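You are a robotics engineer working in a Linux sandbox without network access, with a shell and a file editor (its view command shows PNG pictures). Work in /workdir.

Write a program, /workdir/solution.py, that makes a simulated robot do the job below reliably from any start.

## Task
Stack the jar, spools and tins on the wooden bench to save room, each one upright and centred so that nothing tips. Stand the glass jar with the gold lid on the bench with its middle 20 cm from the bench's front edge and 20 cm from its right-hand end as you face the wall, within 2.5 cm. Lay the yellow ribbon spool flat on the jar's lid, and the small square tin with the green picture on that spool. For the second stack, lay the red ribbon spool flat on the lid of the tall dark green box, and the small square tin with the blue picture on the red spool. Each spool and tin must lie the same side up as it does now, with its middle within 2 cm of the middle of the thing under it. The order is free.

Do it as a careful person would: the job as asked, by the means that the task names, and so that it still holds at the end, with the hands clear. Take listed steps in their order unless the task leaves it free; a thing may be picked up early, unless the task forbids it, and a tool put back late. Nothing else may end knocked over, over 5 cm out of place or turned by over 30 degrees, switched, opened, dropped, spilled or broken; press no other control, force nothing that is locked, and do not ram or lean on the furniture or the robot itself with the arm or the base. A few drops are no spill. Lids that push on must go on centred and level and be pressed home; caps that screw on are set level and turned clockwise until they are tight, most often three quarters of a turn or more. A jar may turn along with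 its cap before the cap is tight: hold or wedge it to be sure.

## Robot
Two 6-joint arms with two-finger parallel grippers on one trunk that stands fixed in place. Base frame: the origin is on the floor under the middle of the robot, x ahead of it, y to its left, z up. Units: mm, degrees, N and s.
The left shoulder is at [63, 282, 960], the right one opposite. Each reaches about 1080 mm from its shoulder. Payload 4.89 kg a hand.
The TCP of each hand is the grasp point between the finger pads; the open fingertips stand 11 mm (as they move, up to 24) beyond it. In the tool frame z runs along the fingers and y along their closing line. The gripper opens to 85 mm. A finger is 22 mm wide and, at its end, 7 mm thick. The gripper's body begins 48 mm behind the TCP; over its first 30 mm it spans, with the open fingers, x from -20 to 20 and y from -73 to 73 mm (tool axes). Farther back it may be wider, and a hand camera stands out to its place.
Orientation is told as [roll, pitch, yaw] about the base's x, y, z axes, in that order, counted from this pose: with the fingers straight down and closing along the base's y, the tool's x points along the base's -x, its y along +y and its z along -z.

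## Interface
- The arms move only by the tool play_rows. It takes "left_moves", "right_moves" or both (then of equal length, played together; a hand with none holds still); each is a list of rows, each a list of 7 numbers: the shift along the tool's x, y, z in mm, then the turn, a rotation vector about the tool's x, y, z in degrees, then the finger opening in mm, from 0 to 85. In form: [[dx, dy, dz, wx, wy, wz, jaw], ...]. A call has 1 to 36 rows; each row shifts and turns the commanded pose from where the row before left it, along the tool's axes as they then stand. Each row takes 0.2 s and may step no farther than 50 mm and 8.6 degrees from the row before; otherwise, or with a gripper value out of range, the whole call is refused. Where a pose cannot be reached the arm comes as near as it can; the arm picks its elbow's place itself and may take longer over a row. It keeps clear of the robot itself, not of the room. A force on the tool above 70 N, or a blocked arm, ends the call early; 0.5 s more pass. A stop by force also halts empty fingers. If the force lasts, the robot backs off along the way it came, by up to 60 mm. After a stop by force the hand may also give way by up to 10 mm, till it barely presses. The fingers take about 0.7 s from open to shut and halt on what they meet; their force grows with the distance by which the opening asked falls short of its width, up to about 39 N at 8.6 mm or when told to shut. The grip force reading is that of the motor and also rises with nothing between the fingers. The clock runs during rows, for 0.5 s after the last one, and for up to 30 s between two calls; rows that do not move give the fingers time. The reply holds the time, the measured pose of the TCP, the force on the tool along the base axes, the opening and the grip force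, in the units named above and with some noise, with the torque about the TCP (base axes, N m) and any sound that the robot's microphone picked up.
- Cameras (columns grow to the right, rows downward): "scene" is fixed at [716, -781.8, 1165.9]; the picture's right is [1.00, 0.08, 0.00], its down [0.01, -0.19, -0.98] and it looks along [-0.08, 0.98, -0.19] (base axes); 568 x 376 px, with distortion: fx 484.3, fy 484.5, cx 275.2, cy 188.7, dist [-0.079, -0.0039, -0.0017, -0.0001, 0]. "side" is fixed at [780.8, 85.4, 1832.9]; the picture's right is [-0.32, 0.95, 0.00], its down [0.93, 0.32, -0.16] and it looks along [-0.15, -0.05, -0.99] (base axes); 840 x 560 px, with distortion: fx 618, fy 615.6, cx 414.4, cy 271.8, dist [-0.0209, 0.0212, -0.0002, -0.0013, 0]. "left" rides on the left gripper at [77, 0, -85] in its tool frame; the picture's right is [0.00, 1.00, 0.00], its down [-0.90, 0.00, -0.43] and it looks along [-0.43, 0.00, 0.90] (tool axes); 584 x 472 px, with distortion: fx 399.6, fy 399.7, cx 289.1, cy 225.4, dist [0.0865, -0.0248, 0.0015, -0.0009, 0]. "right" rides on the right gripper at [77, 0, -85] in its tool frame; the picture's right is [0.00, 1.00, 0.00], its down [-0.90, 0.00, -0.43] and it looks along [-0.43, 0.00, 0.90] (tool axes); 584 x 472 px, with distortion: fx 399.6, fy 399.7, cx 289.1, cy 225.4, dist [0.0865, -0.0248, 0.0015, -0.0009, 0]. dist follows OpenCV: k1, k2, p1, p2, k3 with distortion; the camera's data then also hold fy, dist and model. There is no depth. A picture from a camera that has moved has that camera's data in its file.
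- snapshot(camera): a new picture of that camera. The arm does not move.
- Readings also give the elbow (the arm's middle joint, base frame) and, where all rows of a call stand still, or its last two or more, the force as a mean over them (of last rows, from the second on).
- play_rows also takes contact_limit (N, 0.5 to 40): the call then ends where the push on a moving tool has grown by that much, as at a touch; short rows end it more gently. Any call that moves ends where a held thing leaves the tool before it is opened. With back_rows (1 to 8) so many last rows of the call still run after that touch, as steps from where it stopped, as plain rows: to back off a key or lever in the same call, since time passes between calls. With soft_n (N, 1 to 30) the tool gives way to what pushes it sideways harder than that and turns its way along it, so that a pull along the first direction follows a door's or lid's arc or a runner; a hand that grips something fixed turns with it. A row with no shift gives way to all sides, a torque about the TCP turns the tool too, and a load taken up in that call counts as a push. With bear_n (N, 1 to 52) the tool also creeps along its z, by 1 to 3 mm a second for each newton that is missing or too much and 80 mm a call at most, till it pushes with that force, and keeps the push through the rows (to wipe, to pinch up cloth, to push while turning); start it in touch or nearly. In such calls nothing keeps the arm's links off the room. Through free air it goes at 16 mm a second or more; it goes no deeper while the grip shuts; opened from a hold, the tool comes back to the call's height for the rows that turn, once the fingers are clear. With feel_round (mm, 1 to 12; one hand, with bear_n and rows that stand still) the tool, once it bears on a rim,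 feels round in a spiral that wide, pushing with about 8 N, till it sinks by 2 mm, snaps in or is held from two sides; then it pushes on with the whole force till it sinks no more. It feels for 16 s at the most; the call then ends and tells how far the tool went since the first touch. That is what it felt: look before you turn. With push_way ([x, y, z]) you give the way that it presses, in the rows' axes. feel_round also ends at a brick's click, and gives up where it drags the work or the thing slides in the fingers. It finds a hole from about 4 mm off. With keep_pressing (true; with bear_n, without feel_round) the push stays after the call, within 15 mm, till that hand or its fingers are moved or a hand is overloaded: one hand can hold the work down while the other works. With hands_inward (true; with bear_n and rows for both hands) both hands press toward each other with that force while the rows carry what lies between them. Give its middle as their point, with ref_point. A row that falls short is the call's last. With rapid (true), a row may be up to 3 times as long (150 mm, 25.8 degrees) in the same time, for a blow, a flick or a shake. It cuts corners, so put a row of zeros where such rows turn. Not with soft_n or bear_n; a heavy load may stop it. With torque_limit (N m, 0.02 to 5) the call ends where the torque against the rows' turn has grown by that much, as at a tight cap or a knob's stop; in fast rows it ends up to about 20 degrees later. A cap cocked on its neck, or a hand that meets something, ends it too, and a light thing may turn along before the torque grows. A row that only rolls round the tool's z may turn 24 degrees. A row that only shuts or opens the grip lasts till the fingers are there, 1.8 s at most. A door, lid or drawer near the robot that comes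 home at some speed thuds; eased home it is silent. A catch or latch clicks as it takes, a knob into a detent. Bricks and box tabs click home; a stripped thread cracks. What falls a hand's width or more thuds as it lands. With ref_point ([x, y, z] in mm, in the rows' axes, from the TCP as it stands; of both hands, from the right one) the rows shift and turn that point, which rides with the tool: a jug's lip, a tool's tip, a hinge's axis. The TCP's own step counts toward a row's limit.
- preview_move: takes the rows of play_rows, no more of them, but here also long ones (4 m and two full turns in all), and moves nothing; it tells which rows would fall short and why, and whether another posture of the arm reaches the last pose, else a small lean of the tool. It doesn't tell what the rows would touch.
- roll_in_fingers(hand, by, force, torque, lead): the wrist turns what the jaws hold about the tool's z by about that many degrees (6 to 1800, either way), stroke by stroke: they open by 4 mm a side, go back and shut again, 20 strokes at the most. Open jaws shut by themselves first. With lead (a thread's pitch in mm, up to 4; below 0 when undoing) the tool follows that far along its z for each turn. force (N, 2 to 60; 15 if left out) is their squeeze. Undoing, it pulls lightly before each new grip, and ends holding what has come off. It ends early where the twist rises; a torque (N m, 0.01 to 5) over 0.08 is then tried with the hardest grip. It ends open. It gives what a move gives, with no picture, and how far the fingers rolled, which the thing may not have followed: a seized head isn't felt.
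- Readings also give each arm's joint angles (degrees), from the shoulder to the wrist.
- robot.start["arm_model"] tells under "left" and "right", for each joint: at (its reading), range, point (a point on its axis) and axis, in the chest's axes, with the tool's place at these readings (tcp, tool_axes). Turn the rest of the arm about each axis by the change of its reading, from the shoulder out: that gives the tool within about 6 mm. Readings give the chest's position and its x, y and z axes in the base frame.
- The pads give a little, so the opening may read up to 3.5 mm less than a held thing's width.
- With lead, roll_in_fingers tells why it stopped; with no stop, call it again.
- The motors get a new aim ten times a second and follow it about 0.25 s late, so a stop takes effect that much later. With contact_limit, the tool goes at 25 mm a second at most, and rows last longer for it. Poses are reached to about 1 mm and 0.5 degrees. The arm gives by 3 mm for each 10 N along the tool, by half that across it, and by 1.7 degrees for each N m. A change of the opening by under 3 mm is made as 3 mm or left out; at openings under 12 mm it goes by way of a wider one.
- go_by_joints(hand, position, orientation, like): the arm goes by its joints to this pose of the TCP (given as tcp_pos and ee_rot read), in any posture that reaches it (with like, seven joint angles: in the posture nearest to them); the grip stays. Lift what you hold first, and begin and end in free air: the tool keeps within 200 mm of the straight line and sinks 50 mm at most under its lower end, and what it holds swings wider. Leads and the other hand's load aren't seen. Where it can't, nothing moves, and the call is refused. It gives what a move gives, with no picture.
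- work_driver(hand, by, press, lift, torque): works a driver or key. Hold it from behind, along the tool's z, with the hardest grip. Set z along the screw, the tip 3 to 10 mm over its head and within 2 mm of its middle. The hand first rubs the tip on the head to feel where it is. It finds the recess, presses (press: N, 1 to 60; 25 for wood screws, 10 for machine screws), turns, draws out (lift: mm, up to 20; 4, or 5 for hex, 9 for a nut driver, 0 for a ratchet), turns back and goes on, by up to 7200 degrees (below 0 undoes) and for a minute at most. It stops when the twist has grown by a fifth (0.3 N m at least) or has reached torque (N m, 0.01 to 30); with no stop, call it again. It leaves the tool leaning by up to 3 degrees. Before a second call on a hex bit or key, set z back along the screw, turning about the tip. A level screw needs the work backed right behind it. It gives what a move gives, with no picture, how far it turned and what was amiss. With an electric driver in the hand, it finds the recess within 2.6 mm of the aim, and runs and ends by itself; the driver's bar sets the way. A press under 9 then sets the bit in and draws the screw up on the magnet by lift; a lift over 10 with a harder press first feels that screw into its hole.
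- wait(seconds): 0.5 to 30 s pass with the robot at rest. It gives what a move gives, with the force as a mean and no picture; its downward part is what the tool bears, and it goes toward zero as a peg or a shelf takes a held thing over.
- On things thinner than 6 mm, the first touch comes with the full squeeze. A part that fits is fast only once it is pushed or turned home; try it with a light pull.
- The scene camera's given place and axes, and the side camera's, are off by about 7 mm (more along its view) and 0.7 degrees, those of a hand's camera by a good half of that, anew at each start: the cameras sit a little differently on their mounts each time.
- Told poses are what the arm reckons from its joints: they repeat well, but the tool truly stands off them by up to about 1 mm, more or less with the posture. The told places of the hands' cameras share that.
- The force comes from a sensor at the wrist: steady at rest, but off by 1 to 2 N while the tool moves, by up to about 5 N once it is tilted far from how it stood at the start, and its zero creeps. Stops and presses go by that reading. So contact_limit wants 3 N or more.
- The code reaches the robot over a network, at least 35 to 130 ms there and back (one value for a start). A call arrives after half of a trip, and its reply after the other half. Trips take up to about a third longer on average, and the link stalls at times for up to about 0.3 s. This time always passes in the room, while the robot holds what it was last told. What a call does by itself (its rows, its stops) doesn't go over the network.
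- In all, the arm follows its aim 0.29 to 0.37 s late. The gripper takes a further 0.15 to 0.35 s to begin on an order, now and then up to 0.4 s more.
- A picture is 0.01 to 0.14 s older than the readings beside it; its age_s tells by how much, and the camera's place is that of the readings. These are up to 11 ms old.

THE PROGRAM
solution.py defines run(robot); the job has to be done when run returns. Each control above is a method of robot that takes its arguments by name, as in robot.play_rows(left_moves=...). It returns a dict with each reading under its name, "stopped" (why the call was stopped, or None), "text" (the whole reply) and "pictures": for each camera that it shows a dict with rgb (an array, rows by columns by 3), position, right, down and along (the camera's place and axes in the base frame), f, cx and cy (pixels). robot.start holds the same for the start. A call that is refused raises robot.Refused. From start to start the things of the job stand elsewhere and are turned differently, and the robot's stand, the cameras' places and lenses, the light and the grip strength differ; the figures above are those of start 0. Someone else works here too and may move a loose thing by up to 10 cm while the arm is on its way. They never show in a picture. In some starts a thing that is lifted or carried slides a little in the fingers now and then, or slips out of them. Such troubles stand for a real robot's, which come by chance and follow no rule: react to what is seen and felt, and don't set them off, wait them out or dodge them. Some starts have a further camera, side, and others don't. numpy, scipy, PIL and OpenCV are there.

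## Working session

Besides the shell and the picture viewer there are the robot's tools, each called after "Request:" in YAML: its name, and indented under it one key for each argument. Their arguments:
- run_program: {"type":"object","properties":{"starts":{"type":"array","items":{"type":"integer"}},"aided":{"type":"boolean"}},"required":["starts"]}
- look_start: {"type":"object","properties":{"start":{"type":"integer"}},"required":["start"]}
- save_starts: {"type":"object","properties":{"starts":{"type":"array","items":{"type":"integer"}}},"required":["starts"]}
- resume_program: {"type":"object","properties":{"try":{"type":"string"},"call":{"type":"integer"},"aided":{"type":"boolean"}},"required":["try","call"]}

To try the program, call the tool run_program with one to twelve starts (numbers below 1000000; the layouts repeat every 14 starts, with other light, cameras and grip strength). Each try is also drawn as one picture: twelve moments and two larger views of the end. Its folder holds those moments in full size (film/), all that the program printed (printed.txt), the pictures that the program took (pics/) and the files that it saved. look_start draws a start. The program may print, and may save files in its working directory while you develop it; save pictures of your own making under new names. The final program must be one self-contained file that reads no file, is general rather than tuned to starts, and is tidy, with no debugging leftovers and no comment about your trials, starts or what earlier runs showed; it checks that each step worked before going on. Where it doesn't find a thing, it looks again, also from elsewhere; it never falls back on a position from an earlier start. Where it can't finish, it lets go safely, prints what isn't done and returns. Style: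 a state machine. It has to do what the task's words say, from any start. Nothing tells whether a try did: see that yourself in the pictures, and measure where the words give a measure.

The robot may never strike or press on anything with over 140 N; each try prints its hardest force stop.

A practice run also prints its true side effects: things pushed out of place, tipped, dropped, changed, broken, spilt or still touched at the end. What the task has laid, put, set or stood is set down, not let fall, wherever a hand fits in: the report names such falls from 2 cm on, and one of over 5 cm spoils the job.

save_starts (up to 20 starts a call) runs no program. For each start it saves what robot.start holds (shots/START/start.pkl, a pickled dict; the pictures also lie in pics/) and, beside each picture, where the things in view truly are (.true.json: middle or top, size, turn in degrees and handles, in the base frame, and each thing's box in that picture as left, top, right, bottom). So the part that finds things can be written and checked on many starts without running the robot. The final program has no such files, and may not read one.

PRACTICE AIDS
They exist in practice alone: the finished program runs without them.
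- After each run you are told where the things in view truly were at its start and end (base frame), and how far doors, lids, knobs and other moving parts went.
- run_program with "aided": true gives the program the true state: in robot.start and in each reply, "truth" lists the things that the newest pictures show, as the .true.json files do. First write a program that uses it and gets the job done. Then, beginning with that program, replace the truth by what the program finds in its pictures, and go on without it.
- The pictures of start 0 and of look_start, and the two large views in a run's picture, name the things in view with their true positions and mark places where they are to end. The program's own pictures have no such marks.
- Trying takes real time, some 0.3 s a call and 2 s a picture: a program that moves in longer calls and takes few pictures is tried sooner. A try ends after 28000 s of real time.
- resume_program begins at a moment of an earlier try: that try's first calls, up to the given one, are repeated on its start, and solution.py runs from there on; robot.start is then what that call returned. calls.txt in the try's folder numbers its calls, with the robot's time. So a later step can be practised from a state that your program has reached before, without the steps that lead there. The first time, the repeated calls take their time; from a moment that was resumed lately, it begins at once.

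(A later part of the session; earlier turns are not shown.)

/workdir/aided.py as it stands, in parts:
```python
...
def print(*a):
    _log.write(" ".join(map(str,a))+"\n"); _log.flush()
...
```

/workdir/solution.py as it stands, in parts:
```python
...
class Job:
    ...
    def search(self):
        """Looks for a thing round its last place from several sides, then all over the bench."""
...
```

Request:
run_program:
  starts: [13,12,148,149,150,151,152,153,154,155,156,157]

```text
start 13: the program ran to its end; ended at 231 s after 119 calls; force stops 0; side effects: none; picture: runs/022_start13/film.png
truly, at the start (base frame, mm): tack jar middle [766.0, 14.0, 894.0], turned 1.0 degrees; wrapping bench top [1015.0, 270.0, 850.0], turned 180.0 degrees; ribbon spool middle [647.0, -56.0, 864.0], turned 5.0 degrees; pill box middle [856.0, -174.0, 855.0], turned -169.0 degrees; ribbon spool middle [730.0, 109.0, 864.0], turned 110.0 degrees; candle box lid middle [870.0, 70.0, 949.0], turned 180.0 degrees; pill box middle [814.0, 362.0, 855.0], turned -152.0 degrees; ribbon spool middle [720.0, 300.0, 864.0], turned 180.0 degrees; green pill box lid middle [856.0, -174.0, 865.0], turned to -0.0 degrees (shut 0.0, open 115.0); lid middle [766.0, 14.0, 934.0], turned 1.0 degrees; spare tack middle [759.0, 11.0, 861.0], turned -108.0 degrees; spare tack middle [779.0, 1.0, 861.0], turned -58.0 degrees; spare tack middle [769.0, 7.0, 861.0], turned 159.0 degrees; blue pill box lid middle [814.0, 362.0, 863.0], turned to -0.0 degrees (shut 0.0, open 115.0); spare tack middle [763.0, 20.0, 861.0], turned -139.0 degrees; spare tack middle [773.0, 17.0, 861.0], turned -170.0 degrees
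truly, at the end (base frame, mm): tack jar middle [813.0, -330.0, 894.0], turned -20.0 degrees; wrapping bench top [1015.0, 270.0, 850.0], turned 180.0 degrees; ribbon spool middle [813.0, -330.0, 955.0], turned -22.0 degrees; pill box middle [813.0, -330.0, 975.0], turned 177.0 degrees; ribbon spool middle [870.0, 70.0, 973.0], turned 110.0 degrees; candle box lid middle [870.0, 70.0, 949.0], turned 180.0 degrees; pill box middle [870.0, 70.0, 992.0], turned 165.0 degrees; green pill box lid middle [813.0, -330.0, 984.0], turned to -0.0 degrees (shut 0.0, open 115.0); ribbon spool middle [720.0, 300.0, 864.0], turned 180.0 degrees; lid middle [813.0, -330.0, 934.0], turned -20.0 degrees
truly, parts that move: green pill box lid turns from 0 (shut) to 115 (open) degrees: -0 at the start, -0 to 0.1 on the way, -0 at the end; blue pill box lid turns from 0 (shut) to 115 (open) degrees: -0 at the start, -0 to -0 on the way, -0 at the end; pink mirror compact lid turns from 0 (shut) to 115 (open) degrees: -0 at the start, -0 to -0 on the way, -0 at the end; tool drawer slides from 0 (shut) to 360 (open) mm: 0 at the start, 0 to 0 on the way, 0 at the end; black nail slides from 0 (shut) to 21 (open) mm: 0 at the start, 0 to 0 on the way, 0 at the end; hanger plate slides from 0 (shut) to 8 (open) mm: -0 at the start, -0 to -0 on the way, -0 at the end; steel frame pin slides from 0 (shut) to 8 (open) mm: 0 at the start, 0 to 0 on the way, 0 at the end; brass nail slides from 0 (shut) to 15 (open) mm: 0 at the start, 0 to 0 on the way, 0 at the end
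t=230.6 carry>check_g(yellow s) check_grip>choose(yellow s) search>choose(yellow s) carry>check_g(blue tin) check_grip>choose(blue tin) search>choose(blue tin)

start 12: the program ran to its end; ended at 199 s after 93 calls; force stops 0; side effects: none; picture: runs/022_start12/film.png
truly, at the start (base frame, mm): tack jar middle [750.0, 100.0, 894.0], turned -180.0 degrees; wrapping bench top [1015.0, 370.0, 850.0], turned -180.0 degrees; ribbon spool middle [683.0, -118.0, 864.0], turned 8.0 degrees; pill box middle [806.0, -143.0, 855.0], turned -82.0 degrees; ribbon spool middle [726.0, 214.0, 864.0], turned 74.0 degrees; candle box lid middle [870.0, 170.0, 949.0], turned -180.0 degrees; pill box middle [827.0, 369.0, 855.0], turned 97.0 degrees; lid middle [750.0, 100.0, 934.0], turned 180.0 degrees; ribbon spool middle [720.0, 400.0, 864.0], turned -180.0 degrees; spare tack middle [750.0, 82.0, 861.0], turned -146.0 degrees; spare tack middle [763.0, 87.0, 861.0], turned -115.0 degrees
truly, at the end (base frame, mm): tack jar middle [817.0, -227.0, 894.0], turned 156.0 degrees; wrapping bench top [1015.0, 370.0, 850.0], turned -180.0 degrees; ribbon spool middle [817.0, -226.0, 955.0], turned -2.0 degrees; pill box middle [820.0, -226.0, 975.0], turned 4.0 degrees; ribbon spool middle [870.0, 171.0, 973.0], turned 72.0 degrees; candle box lid middle [870.0, 170.0, 949.0], turned -180.0 degrees; pill box middle [869.0, 171.0, 992.0], turned 172.0 degrees; ribbon spool middle [720.0, 400.0, 864.0], turned -180.0 degrees
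truly, parts that move: green pill box lid turns from 0 (shut) to 115 (open) degrees: -0 at the start, -0 to -0 on the way, -0 at the end; blue pill box lid turns from 0 (shut) to 115 (open) degrees: -0 at the start, -0 to -0 on the way, -0 at the end; pink mirror compact lid turns from 0 (shut) to 115 (open) degrees: -0 at the start, -0 to -0 on the way, -0 at the end; tool drawer slides from 0 (shut) to 360 (open) mm: 0 at the start, 0 to 0 on the way, 0 at the end; black nail slides from 0 (shut) to 21 (open) mm: 0 at the start, 0 to 0 on the way, 0 at the end; hanger plate slides from 0 (shut) to 8 (open) mm: -0 at the start, -0 to -0 on the way, -0 at the end; brass nail slides from 0 (shut) to 15 (open) mm: 0 at the start, 0 to 0 on the way, 0 at the end; dowel peg slides from 0 (shut) to 16 (open) mm: 0 at the start, 0 to 0 on the way, 0 at the end
t=199.0

start 148: the program ran to its end; ended at 207 s after 92 calls; force stops 0; side effects: none; picture: runs/022_start148/film.png
truly, at the start (base frame, mm): tack jar middle [734.0, 68.0, 894.0], turned -84.0 degrees; wrapping bench top [1015.0, 320.0, 850.0], turned 180.0 degrees; ribbon spool middle [656.0, -120.0, 864.0], turned -166.0 degrees; pill box middle [841.0, -162.0, 855.0], turned -25.0 degrees; ribbon spool middle [844.0, 3.0, 864.0], turned -145.0 degrees; candle box lid middle [870.0, 120.0, 949.0], turned 180.0 degrees; pill box middle [772.0, 178.0, 855.0], turned 72.0 degrees; lid middle [734.0, 68.0, 934.0], turned -84.0 degrees; blue pill box lid middle [772.0, 178.0, 863.0], turned to -0.0 degrees (shut 0.0, open 115.0); spare tack middle [746.0, 82.0, 861.0], turned -19.0 degrees; ribbon spool middle [720.0, 350.0, 864.0], turned 180.0 degrees; spare tack middle [752.0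, 70.0, 861.0], turned -50.0 degrees; spare tack middle [748.0, 56.0, 861.0], turned -81.0 degrees; candle box middle [870.0, 120.0, 902.0], turned 180.0 degrees; green pill box lid middle [841.0, -162.0, 865.0], turned to -0.0 degrees (shut 0.0, open 115.0)
truly, at the end (base frame, mm): tack jar middle [818.0, -278.0, 894.0], turned -109.0 degrees; wrapping bench top [1015.0, 320.0, 850.0], turned 180.0 degrees; ribbon spool middle [819.0, -278.0, 955.0], turned 179.0 degrees; pill box middle [821.0, -278.0, 975.0], turned 1.0 degrees; ribbon spool middle [870.0, 120.0, 973.0], turned 178.0 degrees; candle box lid middle [870.0, 120.0, 949.0], turned 180.0 degrees; pill box middle [868.0, 120.0, 992.0], turned 169.0 degrees; ribbon spool middle [720.0, 350.0, 864.0], turned 180.0 degrees; green pill box lid middle [821.0, -278.0, 984.0], turned to 0.0 degrees (shut 0.0, open 115.0); lid middle [818.0, -278.0, 934.0], turned -109.0 degrees
truly, parts that move: blue pill box lid turns from 0 (shut) to 115 (open) degrees: -0 at the start, -0 to -0 on the way, -0 at the end; green pill box lid turns from 0 (shut) to 115 (open) degrees: -0 at the start, -0 to -0 on the way, 0 at the end; pink mirror compact lid turns from 0 (shut) to 115 (open) degrees: -0 at the start, -0 to -0 on the way, -0 at the end; tool drawer slides from 0 (shut) to 360 (open) mm: 0 at the start, 0 to 0 on the way, 0 at the end; steel frame pin slides from 0 (shut) to 8 (open) mm: 0 at the start, 0 to 0 on the way, 0 at the end; hanger plate slides from 0 (shut) to 8 (open) mm: -0 at the start, -0 to -0 on the way, -0 at the end; brass frame pin slides from 0 (shut) to 8 (open) mm: 0 at the start, 0 to 0 on the way, 0 at the end; black nail slides from 0 (shut) to 21 (open) mm: 0 at the start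, 0 to 0 on the way, 0 at the end
t=206.8

start 149: the program ran to its end; ended at 203 s after 98 calls; force stops 0; side effects: none; picture: runs/022_start149/film.png
truly, at the start (base frame, mm): tack jar middle [750.0, 0.0, 894.0], turned 180.0 degrees; wrapping bench top [1015.0, 270.0, 850.0], turned 180.0 degrees; ribbon spool middle [661.0, -97.0, 864.0], turned 21.0 degrees; pill box middle [851.0, -49.0, 855.0], turned 12.0 degrees; ribbon spool middle [683.0, 93.0, 864.0], turned -19.0 degrees; candle box lid middle [870.0, 70.0, 949.0], turned 180.0 degrees; pill box middle [841.0, 318.0, 855.0], turned 154.0 degrees; lid middle [750.0, 0.0, 934.0], turned 180.0 degrees; spare tack middle [737.0, -13.0, 861.0], turned -177.0 degrees; spare tack middle [750.0, -19.0, 861.0], turned -146.0 degrees; spare tack middle [743.0, -3.0, 861.0], turned 9.0 degrees; spare tack middle [753.0, -7.0, 861.0], turned 40.0 degrees; spare tack middle [763.0, -13.0, 861.0], turned -115.0 degrees; spare tack middle [757.0, 3.0, 861.0], turned 71.0 degrees; ribbon spool middle [720.0, 300.0, 864.0], turned 180.0 degrees; spare tack middle [763.0, 13.0, 861.0], turned -53.0 degrees
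truly, at the end (base frame, mm): tack jar middle [812.0, -330.0, 894.0], turned 155.0 degrees; wrapping bench top [1015.0, 270.0, 850.0], turned 180.0 degrees; ribbon spool middle [813.0, -329.0, 955.0], turned 1.0 degrees; pill box middle [813.0, -329.0, 975.0], turned -3.0 degrees; ribbon spool middle [870.0, 71.0, 973.0], turned -16.0 degrees; candle box lid middle [870.0, 70.0, 949.0], turned 180.0 degrees; pill box middle [870.0, 72.0, 992.0], turned 165.0 degrees; green pill box lid middle [813.0, -329.0, 984.0], turned to -0.0 degrees (shut 0.0, open 115.0); ribbon spool middle [720.0, 300.0, 864.0], turned 180.0 degrees; lid middle [812.0, -330.0, 934.0], turned 155.0 degrees
truly, parts that move: green pill box lid turns from 0 (shut) to 115 (open) degrees: -0 at the start, -0 to -0 on the way, -0 at the end; blue pill box lid turns from 0 (shut) to 115 (open) degrees: -0 at the start, -0 to -0 on the way, -0 at the end; pink mirror compact lid turns from 0 (shut) to 115 (open) degrees: -0 at the start, -0 to -0 on the way, -0 at the end; tool drawer slides from 0 (shut) to 360 (open) mm: 0 at the start, 0 to 0 on the way, 0 at the end; turntable switch turns from -10 (shut) to 10 (open) degrees: -10 at the start, -10 to -10 on the way, -10 at the end; hanger plate slides from 0 (shut) to 8 (open) mm: -0 at the start, -0 to -0 on the way, -0 at the end; steel frame pin slides from 0 (shut) to 8 (open) mm: 0 at the start, 0 to 0 on the way, 0 at the end; brass frame pin slides from 0 (shut) to 8 (open) mm: 0 at the start, 0 to 0 on the way, 0 at the end
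t=203.4 grasp>choose(green ti)

start 150: the program ran to its end; ended at 218 s after 106 calls; force stops 0; side effects: none; picture: runs/022_start150/film.png
truly, at the start (base frame, mm): tack jar middle [800.0, 50.0, 894.0], turned 180.0 degrees; wrapping bench top [1065.0, 320.0, 850.0], turned 180.0 degrees; ribbon spool middle [791.0, -113.0, 864.0], turned 99.0 degrees; pill box middle [883.0, 24.0, 855.0], turned -159.0 degrees; ribbon spool middle [705.0, 180.0, 864.0], turned -64.0 degrees; candle box lid middle [920.0, 120.0, 949.0], turned 180.0 degrees; pill box middle [909.0, 325.0, 855.0], turned 174.0 degrees; lid middle [800.0, 50.0, 934.0], turned 180.0 degrees; ribbon spool middle [770.0, 350.0, 864.0], turned 180.0 degrees
truly, at the end (base frame, mm): tack jar middle [867.0, -274.0, 894.0], turned 160.0 degrees; wrapping bench top [1065.0, 320.0, 850.0], turned 180.0 degrees; ribbon spool middle [866.0, -274.0, 955.0], turned 84.0 degrees; pill box middle [870.0, -274.0, 975.0], turned -179.0 degrees; ribbon spool middle [920.0, 120.0, 973.0], turned -66.0 degrees; candle box lid middle [920.0, 120.0, 949.0], turned 180.0 degrees; pill box middle [919.0, 120.0, 992.0], turned 169.0 degrees; ribbon spool middle [770.0, 350.0, 864.0], turned 180.0 degrees
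truly, parts that move: green pill box lid turns from 0 (shut) to 115 (open) degrees: -0 at the start, -0 to -0 on the way, -0 at the end; blue pill box lid turns from 0 (shut) to 115 (open) degrees: -0 at the start, -0 to -0 on the way, -0 at the end; tool drawer slides from 0 (shut) to 360 (open) mm: 0 at the start, 0 to 0 on the way, 0 at the end; pink mirror compact lid turns from 0 (shut) to 115 (open) degrees: -0 at the start, -0 to -0 on the way, -0 at the end; turntable switch turns from -10 (shut) to 10 (open) degrees: -10 at the start, -10 to -10 on the way, -10 at the end; steel frame pin slides from 0 (shut) to 8 (open) mm: 0 at the start, 0 to 0 on the way, 0 at the end; hanger plate slides from 0 (shut) to 8 (open) mm: -0 at the start, -0 to -0 on the way, -0 at the end; brass frame pin slides from 0 (shut) to 8 (open) mm: 0 at the start, 0 to 0 on the way, 0 at the end
t=218.0 carry>check_g(blue tin) check_grip>choose(blue tin) search>choose(blue tin)

start 151: the program ran to its end; ended at 194 s after 94 calls; force stops 0; side effects: none; picture: runs/022_start151/film.png
truly, at the start (base frame, mm): tack jar middle [824.0, -20.0, 894.0], turned 164.0 degrees; ribbon spool middle [723.0, -205.0, 864.0], turned 170.0 degrees; pill box middle [874.0, -213.0, 855.0], turned 166.0 degrees; ribbon spool middle [662.0, 183.0, 864.0], turned -126.0 degrees; candle box lid middle [870.0, 70.0, 949.0], turned -180.0 degrees; pill box middle [840.0, 139.0, 855.0], turned 94.0 degrees; ribbon spool middle [720.0, 300.0, 864.0], turned -180.0 degrees; blue pill box lid middle [840.0, 139.0, 863.0], turned to -0.0 degrees (shut 0.0, open 115.0); lid middle [824.0, -20.0, 934.0], turned 164.0 degrees; candle box middle [870.0, 70.0, 902.0], turned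 -180.0 degrees
truly, at the end (base frame, mm): tack jar middle [818.0, -326.0, 894.0], turned 130.0 degrees; wrapping bench top [1015.0, 270.0, 850.0], turned -180.0 degrees; ribbon spool middle [819.0, -326.0, 955.0], turned 160.0 degrees; pill box middle [821.0, -326.0, 975.0], turned 177.0 degrees; ribbon spool middle [871.0, 70.0, 973.0], turned -131.0 degrees; candle box lid middle [870.0, 70.0, 949.0], turned -180.0 degrees; pill box middle [870.0, 70.0, 992.0], turned 165.0 degrees; green pill box lid middle [821.0, -326.0, 984.0], turned to -0.0 degrees (shut 0.0, open 115.0); ribbon spool middle [720.0, 300.0, 864.0], turned -180.0 degrees; lid middle [818.0, -326.0, 934.0], turned 130.0 degrees
truly, parts that move: blue pill box lid turns from 0 (shut) to 115 (open) degrees: -0 at the start, -0 to -0 on the way, -0 at the end; green pill box lid turns from 0 (shut) to 115 (open) degrees: -0 at the start, -0 to 0.1 on the way, -0 at the end; pink mirror compact lid turns from 0 (shut) to 115 (open) degrees: -0 at the start, -0 to -0 on the way, -0 at the end; dowel peg slides from 0 (shut) to 16 (open) mm: 0 at the start, 0 to 0 on the way, 0 at the end; tool drawer slides from 0 (shut) to 360 (open) mm: 0 at the start, 0 to 0 on the way, 0 at the end; turntable switch turns from -10 (shut) to 10 (open) degrees: -10 at the start, -10 to -10 on the way, -10 at the end; hanger plate slides from 0 (shut) to 8 (open) mm: -0 at the start, -0 to -0 on the way, -0 at the end; steel frame pin slides from 0 (shut) to 8 (open) mm: 0 at the start, 0 to 0 on the way, 0 at the end
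t=193.5 carry>check_g(jar) check_grip>release(jar)

start 152: the program ran to its end; ended at 222 s after 106 calls; force stops 0; side effects: none; picture: runs/022_start152/film.png
truly, at the start (base frame, mm): tack jar middle [750.0, 100.0, 894.0], turned 180.0 degrees; wrapping bench top [1015.0, 370.0, 850.0], turned 180.0 degrees; ribbon spool middle [683.0, -118.0, 864.0], turned 8.0 degrees; pill box middle [806.0, -143.0, 855.0], turned -82.0 degrees; ribbon spool middle [726.0, 214.0, 864.0], turned 74.0 degrees; candle box lid middle [870.0, 170.0, 949.0], turned 180.0 degrees; pill box middle [827.0, 369.0, 855.0], turned 97.0 degrees; ribbon spool middle [720.0, 400.0, 864.0], turned 180.0 degrees; blue pill box lid middle [827.0, 369.0, 863.0], turned to -0.0 degrees (shut 0.0, open 115.0); lid middle [750.0, 100.0, 934.0], turned 180.0 degrees; candle box middle [870.0, 170.0, 902.0], turned 180.0 degrees; spare tack middle [747.0, 106.0, 861.0], turned -22.0 degrees; spare tack middle [763.0, 113.0, 861.0], turned -53.0 degrees; spare tack middle [743.0, 97.0, 861.0], turned 9.0 degrees; spare tack middle [757.0, 103.0, 861.0], turned 71.0 degrees; spare tack middle [737.0, 87.0, 861.0], turned -177.0 degrees
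truly, at the end (base frame, mm): tack jar middle [815.0, -227.0, 894.0], turned 160.0 degrees; wrapping bench top [1015.0, 370.0, 850.0], turned 180.0 degrees; ribbon spool middle [815.0, -227.0, 955.0], turned -2.0 degrees; pill box middle [818.0, -226.0, 975.0], turned 5.0 degrees; ribbon spool middle [870.0, 171.0, 973.0], turned 71.0 degrees; candle box lid middle [870.0, 170.0, 949.0], turned 180.0 degrees; pill box middle [869.0, 171.0, 992.0], turned 172.0 degrees; ribbon spool middle [720.0, 400.0, 864.0], turned 180.0 degrees
truly, parts that move: blue pill box lid turns from 0 (shut) to 115 (open) degrees: -0 at the start, -0 to -0 on the way, -0 at the end; green pill box lid turns from 0 (shut) to 115 (open) degrees: -0 at the start, -0 to -0 on the way, 0 at the end; pink mirror compact lid turns from 0 (shut) to 115 (open) degrees: -0 at the start, -0 to -0 on the way, -0 at the end; tool drawer slides from 0 (shut) to 360 (open) mm: 0 at the start, 0 to 0 on the way, 0 at the end; turntable switch turns from -10 (shut) to 10 (open) degrees: -10 at the start, -10 to -10 on the way, -10 at the end; hanger plate slides from 0 (shut) to 8 (open) mm: -0 at the start, -0 to -0 on the way, -0 at the end; black nail slides from 0 (shut) to 21 (open) mm: 0 at the start, 0 to 0 on the way, 0 at the end; brass nail slides from 0 (shut) to 15 (open) mm: 0 at the start, 0 to 0 on the way, 0 at the end
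t=221.9 carry>check_g(green ti) check_grip>choose(green ti) search>choose(green ti)

start 153: the program ran to its end; ended at 232 s after 119 calls; force stops 0; side effects: none; picture: runs/022_start153/film.png
truly, at the start (base frame, mm): tack jar middle [766.0, 14.0, 894.0], turned 1.0 degrees; wrapping bench top [1015.0, 270.0, 850.0], turned 180.0 degrees; ribbon spool middle [647.0, -56.0, 864.0], turned 5.0 degrees; pill box middle [856.0, -174.0, 855.0], turned -169.0 degrees; ribbon spool middle [730.0, 109.0, 864.0], turned 110.0 degrees; candle box lid middle [870.0, 70.0, 949.0], turned 180.0 degrees; pill box middle [814.0, 362.0, 855.0], turned -152.0 degrees; ribbon spool middle [720.0, 300.0, 864.0], turned 180.0 degrees; lid middle [766.0, 14.0, 934.0], turned 1.0 degrees; blue pill box lid middle [814.0, 362.0, 863.0], turned to -0.0 degrees (shut 0.0, open 115.0)
truly, at the end (base frame, mm): tack jar middle [814.0, -330.0, 894.0], turned -18.0 degrees; wrapping bench top [1015.0, 270.0, 850.0], turned 180.0 degrees; ribbon spool middle [814.0, -330.0, 955.0], turned -14.0 degrees; pill box middle [815.0, -330.0, 975.0], turned 176.0 degrees; ribbon spool middle [871.0, 70.0, 973.0], turned 110.0 degrees; candle box lid middle [870.0, 70.0, 949.0], turned 180.0 degrees; pill box middle [871.0, 71.0, 992.0], turned 165.0 degrees; green pill box lid middle [815.0, -330.0, 984.0], turned to -0.0 degrees (shut 0.0, open 115.0); ribbon spool middle [720.0, 300.0, 864.0], turned 180.0 degrees; lid middle [814.0, -330.0, 934.0], turned -18.0 degrees
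truly, parts that move: blue pill box lid turns from 0 (shut) to 115 (open) degrees: -0 at the start, -0 to 0.1 on the way, -0 at the end; green pill box lid turns from 0 (shut) to 115 (open) degrees: -0 at the start, -0 to 0.1 on the way, -0 at the end; pink mirror compact lid turns from 0 (shut) to 115 (open) degrees: -0 at the start, -0 to -0 on the way, -0 at the end; tool drawer slides from 0 (shut) to 360 (open) mm: 0 at the start, 0 to 0 on the way, 0 at the end; black nail slides from 0 (shut) to 21 (open) mm: 0 at the start, 0 to 0 on the way, 0 at the end; hanger plate slides from 0 (shut) to 8 (open) mm: -0 at the start, -0 to -0 on the way, -0 at the end; brass nail slides from 0 (shut) to 15 (open) mm: 0 at the start, 0 to 0 on the way, 0 at the end; dowel peg slides from 0 (shut) to 16 (open) mm: 0 at the start, 0 to 0 on the way, 0 at the end
t=231.8 carry>check_g(yellow s) check_grip>choose(yellow s) search>choose(yellow s) carry>check_g(blue tin) check_grip>choose(blue tin) search>choose(blue tin)

start 154: the program ran to its end; ended at 197 s after 98 calls; force stops 0; side effects: none; picture: runs/022_start154/film.png
truly, at the start (base frame, mm): tack jar middle [743.0, 86.0, 894.0], turned 61.0 degrees; wrapping bench top [1015.0, 370.0, 850.0], turned 180.0 degrees; ribbon spool middle [852.0, 32.0, 864.0], turned -177.0 degrees; pill box middle [798.0, -55.0, 855.0], turned 1.0 degrees; ribbon spool middle [662.0, 183.0, 864.0], turned -6.0 degrees; candle box lid middle [870.0, 170.0, 949.0], turned 180.0 degrees; pill box middle [766.0, 210.0, 855.0], turned 171.0 degrees; ribbon spool middle [720.0, 400.0, 864.0], turned 180.0 degrees; lid middle [743.0, 86.0, 934.0], turned 61.0 degrees; blue pill box lid middle [766.0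, 210.0, 863.0], turned to -0.0 degrees (shut 0.0, open 115.0); spare tack middle [727.0, 95.0, 861.0], turned 95.0 degrees; spare tack middle [738.0, 103.0, 861.0], turned 64.0 degrees; spare tack middle [725.0, 81.0, 861.0], turned 126.0 degrees; spare tack middle [752.0, 102.0, 861.0], turned 33.0 degrees; spare tack middle [736.0, 86.0, 861.0], turned -79.0 degrees; spare tack middle [744.0, 93.0, 861.0], turned -110.0 degrees
truly, at the end (base frame, mm): tack jar middle [816.0, -229.0, 894.0], turned 39.0 degrees; wrapping bench top [1015.0, 370.0, 850.0], turned 180.0 degrees; ribbon spool middle [816.0, -229.0, 955.0], turned 167.0 degrees; pill box middle [817.0, -229.0, 975.0], turned 4.0 degrees; ribbon spool middle [871.0, 169.0, 973.0], turned -4.0 degrees; candle box lid middle [870.0, 170.0, 949.0], turned 180.0 degrees; pill box middle [869.0, 169.0, 992.0], turned 172.0 degrees; ribbon spool middle [720.0, 400.0, 864.0], turned 180.0 degrees
truly, parts that move: blue pill box lid turns from 0 (shut) to 115 (open) degrees: -0 at the start, -0 to 0.1 on the way, -0 at the end; green pill box lid turns from 0 (shut) to 115 (open) degrees: -0 at the start, -0 to -0 on the way, -0 at the end; pink mirror compact lid turns from 0 (shut) to 115 (open) degrees: -0 at the start, -0 to -0 on the way, -0 at the end; tool drawer slides from 0 (shut) to 360 (open) mm: 0 at the start, 0 to 0 on the way, 0 at the end; hanger plate slides from 0 (shut) to 8 (open) mm: -0 at the start, -0 to -0 on the way, -0 at the end; black nail slides from 0 (shut) to 21 (open) mm: 0 at the start, 0 to 0 on the way, 0 at the end; brass nail slides from 0 (shut) to 15 (open) mm: 0 at the start, 0 to 0 on the way, 0 at the end; turntable switch turns from -10 (shut) to 10 (open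) degrees: -10 at the start, -10 to -10 on the way, -10 at the end
t=196.9 grasp>choose(green ti)

start 155: the program ran to its end; ended at 209 s after 94 calls; force stops 0; side effects: none; picture: runs/022_start155/film.png
truly, at the start (base frame, mm): tack jar middle [750.0, 100.0, 894.0], turned -180.0 degrees; wrapping bench top [1015.0, 370.0, 850.0], turned -180.0 degrees; ribbon spool middle [763.0, -93.0, 864.0], turned -90.0 degrees; pill box middle [843.0, 32.0, 855.0], turned 141.0 degrees; ribbon spool middle [876.0, 401.0, 864.0], turned 11.0 degrees; candle box lid middle [870.0, 170.0, 949.0], turned -180.0 degrees; pill box middle [773.0, 308.0, 855.0], turned -26.0 degrees; ribbon spool middle [720.0, 400.0, 864.0], turned -180.0 degrees; blue pill box lid middle [773.0, 308.0, 863.0], turned to -0.0 degrees (shut 0.0, open 115.0); lid middle [750.0, 100.0, 934.0], turned 180.0 degrees; spare tack middle [737.0, 87.0, 861.0], turned -177.0 degrees; spare tack middle [750.0, 82.0, 861.0], turned -146.0 degrees; spare tack middle [743.0, 97.0, 861.0], turned 9.0 degrees; spare tack middle [763.0, 113.0, 861.0], turned -53.0 degrees; spare tack middle [753.0, 93.0, 861.0], turned 40.0 degrees; spare tack middle [757.0, 103.0, 861.0], turned 71.0 degrees
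truly, at the end (base frame, mm): tack jar middle [818.0, -227.0, 894.0], turned 156.0 degrees; wrapping bench top [1015.0, 370.0, 850.0], turned -180.0 degrees; ribbon spool middle [819.0, -227.0, 955.0], turned -100.0 degrees; pill box middle [820.0, -229.0, 975.0], turned 94.0 degrees; ribbon spool middle [871.0, 170.0, 973.0], turned -5.0 degrees; candle box lid middle [870.0, 170.0, 949.0], turned 180.0 degrees; pill box middle [869.0, 170.0, 992.0], turned -8.0 degrees; ribbon spool middle [720.0, 400.0, 864.0], turned -180.0 degrees
truly, parts that move: blue pill box lid turns from 0 (shut) to 115 (open) degrees: -0 at the start, -0 to -0 on the way, -0 at the end; green pill box lid turns from 0 (shut) to 115 (open) degrees: -0 at the start, -0 to -0 on the way, -0 at the end; pink mirror compact lid turns from 0 (shut) to 115 (open) degrees: -0 at the start, -0 to -0 on the way, -0 at the end; tool drawer slides from 0 (shut) to 360 (open) mm: 0 at the start, 0 to 0 on the way, 0 at the end; turntable switch turns from -10 (shut) to 10 (open) degrees: -10 at the start, -10 to -10 on the way, -10 at the end; dowel peg slides from 0 (shut) to 16 (open) mm: 0 at the start, 0 to 0 on the way, 0 at the end; steel nail slides from 0 (shut) to 18 (open) mm: 0 at the start, 0 to 0 on the way, 0 at the end; black nail slides from 0 (shut) to 21 (open) mm: 0 at the start, 0 to 0 on the way, 0 at the end
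t=209.3

start 156: the program ran to its end; ended at 246 s after 109 calls; force stops 0; side effects: none; picture: runs/022_start156/film.png
truly, at the start (base frame, mm): tack jar middle [750.0, 100.0, 894.0], turned -180.0 degrees; wrapping bench top [1015.0, 370.0, 850.0], turned -180.0 degrees; ribbon spool middle [735.0, -123.0, 864.0], turned 3.0 degrees; pill box middle [840.0, 84.0, 855.0], turned -117.0 degrees; ribbon spool middle [715.0, 495.0, 864.0], turned 72.0 degrees; candle box lid middle [870.0, 170.0, 949.0], turned -180.0 degrees; pill box middle [859.0, 289.0, 855.0], turned 69.0 degrees; lid middle [750.0, 100.0, 934.0], turned 180.0 degrees; spare tack middle [737.0, 87.0, 861.0], turned -177.0 degrees; spare tack middle [750.0, 82.0, 861.0], turned -146.0 degrees; spare tack middle [743.0, 97.0, 861.0], turned 9.0 degrees; spare tack middle [753.0, 93.0, 861.0], turned 40.0 degrees; spare tack middle [763.0, 87.0, 861.0], turned -115.0 degrees; spare tack middle [757.0, 103.0, 861.0], turned 71.0 degrees; spare tack middle [763.0, 113.0, 861.0], turned -53.0 degrees; ribbon spool middle [720.0, 400.0, 864.0], turned -180.0 degrees
truly, at the end (base frame, mm): tack jar middle [818.0, -227.0, 894.0], turned 156.0 degrees; wrapping bench top [1015.0, 370.0, 850.0], turned -180.0 degrees; ribbon spool middle [818.0, -227.0, 955.0], turned -7.0 degrees; pill box middle [819.0, -227.0, 975.0], turned -175.0 degrees; ribbon spool middle [870.0, 169.0, 973.0], turned 24.0 degrees; candle box lid middle [870.0, 170.0, 949.0], turned 180.0 degrees; pill box middle [869.0, 169.0, 992.0], turned 172.0 degrees; ribbon spool middle [720.0, 400.0, 864.0], turned -180.0 degrees
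truly, parts that move: blue pill box lid turns from 0 (shut) to 115 (open) degrees: -0 at the start, -0 to -0 on the way, -0 at the end; green pill box lid turns from 0 (shut) to 115 (open) degrees: -0 at the start, -0 to -0 on the way, -0 at the end; tool drawer slides from 0 (shut) to 360 (open) mm: 0 at the start, 0 to 0 on the way, 0 at the end; pink mirror compact lid turns from 0 (shut) to 115 (open) degrees: -0 at the start, -0 to -0 on the way, -0 at the end; hanger plate slides from 0 (shut) to 8 (open) mm: -0 at the start, -0 to -0 on the way, -0 at the end; brass frame pin slides from 0 (shut) to 8 (open) mm: 0 at the start, 0 to 0 on the way, 0 at the end; turntable switch turns from -10 (shut) to 10 (open) degrees: -10 at the start, -10 to -10 on the way, -10 at the end; dowel peg slides from 0 (shut) to 16 (open) mm: 0 at the start, 0 to 0 on the way, 0 at the end
t=245.9 carry>check_g(green ti) check_grip>choose(green ti) search>choose(green ti)

start 157: the program ran to its end; ended at 199 s after 94 calls; force stops 0; side effects: none; picture: runs/022_start157/film.png
truly, at the start (base frame, mm): tack jar middle [750.0, 50.0, 894.0], turned 180.0 degrees; wrapping bench top [1015.0, 320.0, 850.0], turned 180.0 degrees; ribbon spool middle [750.0, -92.0, 864.0], turned -111.0 degrees; pill box middle [851.0, 14.0, 855.0], turned 39.0 degrees; ribbon spool middle [854.0, 368.0, 864.0], turned -31.0 degrees; candle box lid middle [870.0, 120.0, 949.0], turned 180.0 degrees; pill box middle [806.0, 203.0, 855.0], turned 106.0 degrees; ribbon spool middle [720.0, 350.0, 864.0], turned 180.0 degrees; lid middle [750.0, 50.0, 934.0], turned 180.0 degrees; blue pill box lid middle [806.0, 203.0, 863.0], turned to -0.0 degrees (shut 0.0,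 open 115.0)
truly, at the end (base frame, mm): tack jar middle [816.0, -278.0, 894.0], turned 155.0 degrees; wrapping bench top [1015.0, 320.0, 850.0], turned 180.0 degrees; ribbon spool middle [816.0, -277.0, 955.0], turned -123.0 degrees; pill box middle [816.0, -278.0, 975.0], turned 1.0 degrees; ribbon spool middle [870.0, 120.0, 973.0], turned -46.0 degrees; candle box lid middle [870.0, 120.0, 949.0], turned 180.0 degrees; pill box middle [870.0, 121.0, 992.0], turned 169.0 degrees; ribbon spool middle [720.0, 350.0, 864.0], turned 180.0 degrees; green pill box lid middle [816.0, -278.0, 984.0], turned to -0.0 degrees (shut 0.0, open 115.0); lid middle [816.0, -278.0, 934.0], turned 155.0 degrees
truly, parts that move: blue pill box lid turns from 0 (shut) to 115 (open) degrees: -0 at the start, -0 to -0 on the way, -0 at the end; green pill box lid turns from 0 (shut) to 115 (open) degrees: -0 at the start, -0 to -0 on the way, -0 at the end; pink mirror compact lid turns from 0 (shut) to 115 (open) degrees: -0 at the start, -0 to -0 on the way, -0 at the end; dowel peg slides from 0 (shut) to 16 (open) mm: 0 at the start, 0 to 0 on the way, 0 at the end; tool drawer slides from 0 (shut) to 360 (open) mm: 0 at the start, 0 to 0 on the way, 0 at the end; turntable switch turns from -10 (shut) to 10 (open) degrees: -10 at the start, -10 to -10 on the way, -10 at the end; hanger plate slides from 0 (shut) to 8 (open) mm: -0 at the start, -0 to -0 on the way, -0 at the end; steel nail slides from 0 (shut) to 18 (open) mm: 0 at the start, 0 to 0 on the way, 0 at the end
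t=198.8
```

```bash
cd /workdir && sed -n 14,60p runs/022_start151/log.txt | cut -c1-230
```

```text
t33.6 choose -> APPROACH cpu0.2
  MOVE jar right grasp [824.4, -19.1, 908.7] y34 t8 release [818.6, -326.2, 908.7] y-3 t8 open 80 cost 3 onto None
      rows 22 right t39.1 at [813.7, -28.6, 1017.6] gap 80.3 F [-0.8, -0.6, -0.1]  
    pic 6 right
    see jar [823.8, -20.2, 943.5] y10 q0.94 s0.83 shift 1.3
t39.1 approach -> GRASP cpu0.9
      rows 3 right t41.4 at [816.0, -24.7, 969.7] gap 80.3 F [-1.0, 0.0, 0.9]  
    pic 7 right
    see jar [825.1, -19.5, 941.5] y1 q0.96 s0.71 shift 1.5
      rows 1 right t42.4 at [818.2, -24.6, 968.4] gap 80.3 F [-1.0, -0.4, 0.3]  
      rows 13 right t45.7 at [825.4, -20.1, 906.6] gap 80.3 F [-1.1, -0.2, 0.6]  
    pic 8 right
    see jar None
      rows 1 right t47.7 at [825.7, -20.0, 906.5] gap 62.9 F [-1.2, -0.4, 0.5]  
t47.7 grasp -> CARRY cpu0.1
      rows 36 right t55.7 at [819.6, -293.1, 932.6] gap 55.7 F [-1.0, 0.2, -0.2]  
      rows 9 right t58.2 at [819.4, -326.3, 932.4] gap 55.7 F [-0.8, 1.1, 0.4]  
t58.2 carry -> CHECK_GRIP cpu0.1
      rows 1 right t59.1 at [819.4, -326.3, 932.4] gap 55.7 F [-1.0, 1.1, -0.1]  
      rows 23 right t60.4 at [819.4, -326.2, 932.4] gap 55.7 F [-0.8, 0.6, 0.2] stopped in row 4 (right hand): the force on the tool changed by as much as was asked; the commanded pose now l 
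      rows 23 right t61.7 at [819.4, -326.2, 932.4] gap 55.7 F [-0.6, 0.7, 0.3] stopped in row 4 (right hand): the force on the tool changed by as much as was asked; the commanded pose now l 
t61.7 check_grip -> RELEASE cpu0.0
      rows 1 right t63.2 at [819.4, -326.2, 932.4] gap 80.0 F [-0.7, 0.7, 0.3]  
      rows 7 right t65.3 at [804.1, -325.2, 1041.0] gap 80.0 F [-0.6, 0.1, -0.2]  
    pic 9 right
    see jar [819.3, -325.7, 941.6] y-2 q0.98 s0.86 shift 0.8
t65.3 release -> CHOOSE cpu0.1
t65.3 choose -> APPROACH cpu0.3
  MOVE yellow spool right grasp [724.2, -205.1, 868.8] y7 t0 release [819.3, -325.7, 959.2] y-3 t0 open 85.0 cost 0 onto jar
      rows 7 right t67.7 at [724.1, -205.0, 978.3] gap 85.3 F [-0.3, -0.4, 0.1]  
    pic 10 right
    see jar None
    see yellow spool [724.3, -204.7, 879.0] y-3 q0.97 s0.92 shift 0.4
t67.7 approach -> GRASP cpu0.8
      rows 5 right t70.5 at [724.1, -205.0, 902.3] gap 85.3 F [0.2, -0.3, 0.6]  
    pic 11 right
    see yellow spool [723.8, -204.7, 879.3] y-0 q0.82 s0.81 shift 0.5
      rows 1 right t71.5 at [724.0, -205.0, 902.3] gap 85.3 F [-0.4, -0.5, 0.3]  
      rows 7 right t73.6 at [724.2, -204.8, 869.3] gap 85.3 F [0.0, -0.4, 0.5]  
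    pic 12 right
    see yellow spool [723.5, -204.7, 879.3] y-5 q0.77 s0.69 shift 0.3
      rows 1 right t75.9 at [724.2, -204.8, 869.5] gap 71.3 F [-0.1, 0.0, 2.8]  
t75.9 grasp -> CARRY cpu0.1
      rows 25 right t81.6 at [871.2, -328.5, 1007.3] gap 71.3 F [-0.8, 0.0, -0.6]  
t81.6 carry -> ALIGN cpu0.1
    pic 13 right
    see jar [819.1, -326.1, 941.9] y4 q0.98 s0.99 shift 0.4
```

```bash
cd /workdir && for s in 13 150 152 153 156; do echo == $s; grep -A12 "left the tool" runs/022_start$s/log.txt | grep -v "pic " | cut -c1-200 | head -24; done
```

```text
== 13
      rows 36 right t82.0 at [797.0, -154.8, 910.5] gap 11.5 F [-0.8, 0.2, 1.1] stopped in row 17 (right hand): the held thing left the tool; the commanded pose is now the measured one 
t82.0 carry -> CHECK_GRIP cpu0.1
      rows 1 right t82.9 at [797.1, -154.7, 910.3] gap 0.0 F [-0.7, -0.4, 1.2]  
      rows 5 right t84.5 at [797.3, -154.6, 990.5] gap 0.0 F [0.1, -0.1, 1.0]  
t84.5 check_grip -> CHOOSE cpu0.0
t84.5 choose -> SEARCH cpu0.0
      rows 7 right t86.6 at [745.2, -163.8, 1120.3] gap 85.2 F [-0.1, 0.3, 1.6]  
    see jar [810.9, -330.7, 940.9] y0 q0.82 s0.77 shift 1.6
t86.6 search -> CHOOSE cpu2.1
   {'jar': [810.9, -330.7, 940.9, 0.0], 'dark green box': [872.3, 70.8, 958.9, 179.9], 'red spool': [729.3, 109.6, 877.9, -0.0], 'blue spool': [720.8, 300.0, 877.9, -0.0], 'green tin': [853.0, -175.7,
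t86.6 choose -> APPROACH cpu0.3
  MOVE yellow spool right grasp [757.0, -153.4, 867.5] y11 t0 release [810.9, -330.7, 958.5] y-3 t0 open 85.0 cost 0 onto jar
--
      rows 30 left t181.2 at [814.1, 353.9, 900.7] gap 35.3 F [0.5, 0.8, -0.1] stopped in row 5 (left hand): the held thing left the tool; the commanded pose is now the measured one 
t181.2 carry -> CHECK_GRIP cpu0.1
      rows 1 left t182.1 at [814.0, 353.9, 900.9] gap 0.0 F [0.4, 0.6, -0.4]  
      rows 6 left t183.9 at [813.6, 353.9, 991.0] gap 0.0 F [-0.2, 0.9, -0.1]  
t183.9 check_grip -> CHOOSE cpu0.0
t183.9 choose -> SEARCH cpu0.0
      rows 12 left t186.9 at [767.2, 350.9, 1120.3] gap 85.2 F [0.3, 0.4, 0.6]  
    see red spool None
t186.9 search -> CHOOSE cpu2.2
   {'jar': [812.2, -329.8, 941.5, -0.0], 'dark green box': [870.1, 69.6, 959.1, 180.1], 'red spool': [869.7, 70.3, 987.4, 0.0], 'blue spool': [720.1, 299.7, 878.5, 3.0], 'green tin': [811.6, -329.6, 9
t186.9 choose -> APPROACH cpu0.1
== 150
      rows 24 left t169.6 at [930.7, 282.5, 924.5] gap 4.5 F [0.4, -0.8, -0.6] stopped in row 9 (left hand): the held thing left the tool; the commanded pose is now the measured one 
t169.6 carry -> CHECK_GRIP cpu0.1
      rows 1 left t170.5 at [930.7, 282.5, 924.6] gap 0.0 F [0.3, -0.7, -0.7]  
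      rows 4 left t172.0 at [930.8, 282.3, 989.6] gap 0.0 F [-0.1, -0.5, -1.6]  
t172.0 check_grip -> CHOOSE cpu0.0
t172.0 choose -> SEARCH cpu0.0
      rows 8 left t174.3 at [800.7, 281.6, 1119.7] gap 85.1 F [0.7, -0.8, -0.1]  
    see red spool [920.4, 119.2, 985.4] y5 q0.82 s0.59 shift 0.7
t174.3 search -> CHOOSE cpu2.1
   {'jar': [866.9, -273.6, 940.6, 1.7], 'dark green box': [920.1, 119.3, 957.9, 179.9], 'yellow spool': [866.8, -273.1, 970.3, -0.1], 'red spool': [920.7, 119.8, 985.4, 0.8], 'blue spool': [769.7, 349
t174.3 choose -> APPROACH cpu0.0
  MOVE blue tin left grasp [909.3, 312.8, 875.9] y-5 t22 release [914.6, 121.0, 1011.6] y-11 t22 open 62 cost 8 onto red spool
== 152
      rows 31 right t107.2 at [804.8, -136.5, 959.6] gap 27.2 F [-0.8, -0.5, -0.4] stopped in row 6 (right hand): the held thing left the tool; the commanded pose is now the measured one 
t107.2 carry -> CHECK_GRIP cpu0.0
      rows 1 right t108.1 at [805.0, -136.6, 959.7] gap 0.0 F [-0.9, 0.0, -0.7]  
      rows 2 right t109.2 at [804.8, -136.8, 990.6] gap 0.0 F [-0.4, -0.1, -0.3]  
t109.2 check_grip -> CHOOSE cpu0.0
t109.2 choose -> SEARCH cpu0.0
      rows 26 right t115.1 at [754.0, -149.6, 1120.5] gap 85.3 F [0.5, 0.1, -0.4]  
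    see yellow spool [814.5, -227.7, 969.6] y1 q0.88 s0.85 shift 0.7
t115.1 search -> CHOOSE cpu2.8
   {'jar': [814.5, -226.8, 942.0, -0.0], 'dark green box': [867.9, 167.3, 959.5, 179.9], 'yellow spool': [814.5, -227.7, 969.6, 0.7], 'red spool': [725.3, 211.1, 878.5, 8.9], 'blue spool': [719.2, 398
t115.1 choose -> APPROACH cpu0.1
  MOVE green tin right grasp [803.4, -135.8, 875.8] y-76 t15 release [810.8, -228.0, 994.7] y4 t15 open 66 cost 12 onto yellow spool
== 153
      rows 32 right t83.5 at [781.0, -180.9, 914.6] gap 19.2 F [0.2, 0.7, -0.3] stopped in row 17 (right hand): the held thing left the tool; the commanded pose is now the measured one 
t83.5 carry -> CHECK_GRIP cpu0.1
      rows 1 right t84.3 at [781.0, -180.8, 914.6] gap 0.0 F [0.1, 0.7, -0.2]  
      rows 5 right t86.0 at [780.7, -180.9, 989.8] gap 0.0 F [0.3, 0.4, -0.3]  
t86.0 check_grip -> CHOOSE cpu0.0
t86.0 choose -> SEARCH cpu0.0
      rows 7 right t88.0 at [729.0, -188.8, 1119.7] gap 85.2 F [0.2, 0.7, 0.2]  
    see jar [812.2, -331.8, 940.7] y-0 q0.94 s0.80 shift 0.8
t88.0 search -> CHOOSE cpu1.3
   {'jar': [812.2, -331.8, 940.7, -0.0], 'dark green box': [871.7, 71.2, 958.6, 179.8], 'red spool': [729.5, 108.6, 877.6, 0.0], 'blue spool': [719.9, 301.0, 877.6, 0.0], 'green tin': [853.4, -176.0, 
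t88.0 choose -> APPROACH cpu0.2
  MOVE yellow spool right grasp [763.7, -164.0, 867.2] y10 t0 release [812.2, -331.8, 958.3] y-4 t0 open 85.0 cost 0 onto jar
--
      rows 31 left t182.9 at [835.0, 310.9, 899.7] gap 30.4 F [0.2, 0.3, 0.3] stopped in row 9 (left hand): the held thing left the tool; the commanded pose is now the measured one 
t182.9 carry -> CHECK_GRIP cpu0.1
      rows 1 left t183.8 at [835.1, 310.7, 899.8] gap 0.0 F [0.1, 0.3, 0.3]  
      rows 6 left t185.6 at [834.9, 310.7, 989.9] gap 0.0 F [0.0, 0.1, 0.0]  
t185.6 check_grip -> CHOOSE cpu0.0
t185.6 choose -> SEARCH cpu0.0
      rows 11 left t188.4 at [788.6, 310.4, 1119.8] gap 85.2 F [0.6, -0.1, -0.5]  
    see red spool None
t188.4 search -> CHOOSE cpu2.2
   {'jar': [813.0, -330.9, 941.0, -0.0], 'dark green box': [870.2, 70.3, 958.7, 180.0], 'red spool': [870.6, 70.5, 986.9, -0.0], 'blue spool': [719.5, 300.6, 878.0, 2.9], 'green tin': [813.3, -330.6, 
t188.4 choose -> APPROACH cpu0.1
== 156
      rows 30 right t110.3 at [837.5, 71.7, 911.5] gap 37.1 F [-0.5, 0.0, -0.9] stopped in row 5 (right hand): the held thing left the tool; the commanded pose is now the measured one 
t110.3 carry -> CHECK_GRIP cpu0.1
      rows 1 right t111.3 at [837.5, 71.4, 911.5] gap 0.0 F [-0.5, 0.3, -1.2]  
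      rows 5 right t113.1 at [837.0, 71.6, 990.0] gap 0.0 F [-0.6, 0.5, -0.2]  
t113.1 check_grip -> CHOOSE cpu0.0
t113.1 choose -> SEARCH cpu0.0
      rows 26 right t119.1 at [480.8, -480.0, 1149.2] gap 0.0 F [0.1, 0.6, 0.4]  
      rows 19 left t123.7 at [789.3, 89.3, 1119.7] gap 85.0 F [0.0, 0.2, -0.4]  
    see yellow spool None
t123.7 search -> CHOOSE cpu2.3
   {'jar': [818.7, -226.7, 940.9, 1.5], 'dark green box': [870.4, 169.6, 959.1, 179.9], 'yellow spool': [818.6, -227.2, 969.4, -0.0], 'red spool': [715.0, 494.1, 878.1, 4.8], 'blue spool': [720.4, 399
t123.7 choose -> APPROACH cpu0.1
```

```bash
cd /workdir && cp -r parts parts_v022 && cat build.py && python3 build.py && wc -l solution.py && awk 'length>120{print FILENAME": "FNR": "length}' solution.py; python3 - <<'E'
import ast,re,collections
src=open('/workdir/solution.py').read(); tree=ast.parse(src)
words=collections.Counter(re.findall(r'[A-Za-z_][A-Za-z_0-9]*',src))
names=set()
for n in ast.walk(tree):
    if isinstance(n,(ast.FunctionDef,ast.ClassDef)): names.add(n.name)
    elif isinstance(n,ast.Name) and isinstance(n.ctx,ast.Store): names.add(n.id)
    elif isinstance(n,ast.Attribute) and isinstance(n.ctx,ast.Store): names.add(n.attr)
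    elif isinstance(n,ast.alias): names.add(n.asname or n.name)
    elif isinstance(n,ast.arg): names.add(n.arg)
print('used once:',sorted(n for n in names if words[n]<2))
for f in ast.walk(tree):
    if isinstance(f,ast.FunctionDef):
        st={n.id for n in ast.walk(f) if isinstance(n,ast.Name) and isinstance(n.ctx,ast.Store)}|{a.arg for a in f.args.args}
        ld={n.id for n in ast.walk(f) if isinstance(n,ast.Name) and isinstance(n.ctx,ast.Load)}
        u=st-ld-{'_','self'}
        if u: print(f.name,u)
print([l for l in src.split('\n') if re.search(r'open\(|pickle|truth|print\(|debug|TODO|start \d|trial run',l)])
E
```

```text
import sys,glob
s=''.join(open(p).read() for p in sorted(glob.glob('/workdir/parts/?_*.py')))
for extra in sys.argv[1:]: s+=open(f'/workdir/{extra}.py').read()
open('/workdir/solution.py','w').write(s); compile(s,'solution.py','exec'); print(len(s.split('\n')),'lines')
1741 lines
1740 solution.py
used once: ['align', 'approach', 'carry', 'check_grip', 'choose', 'finish', 'inspect', 'make_room', 'search', 'set_down', 'survey']
['                print(f"A call was refused: {refusal}")', '                print(f"Not done: the {kind.name} is not in its place"']
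```

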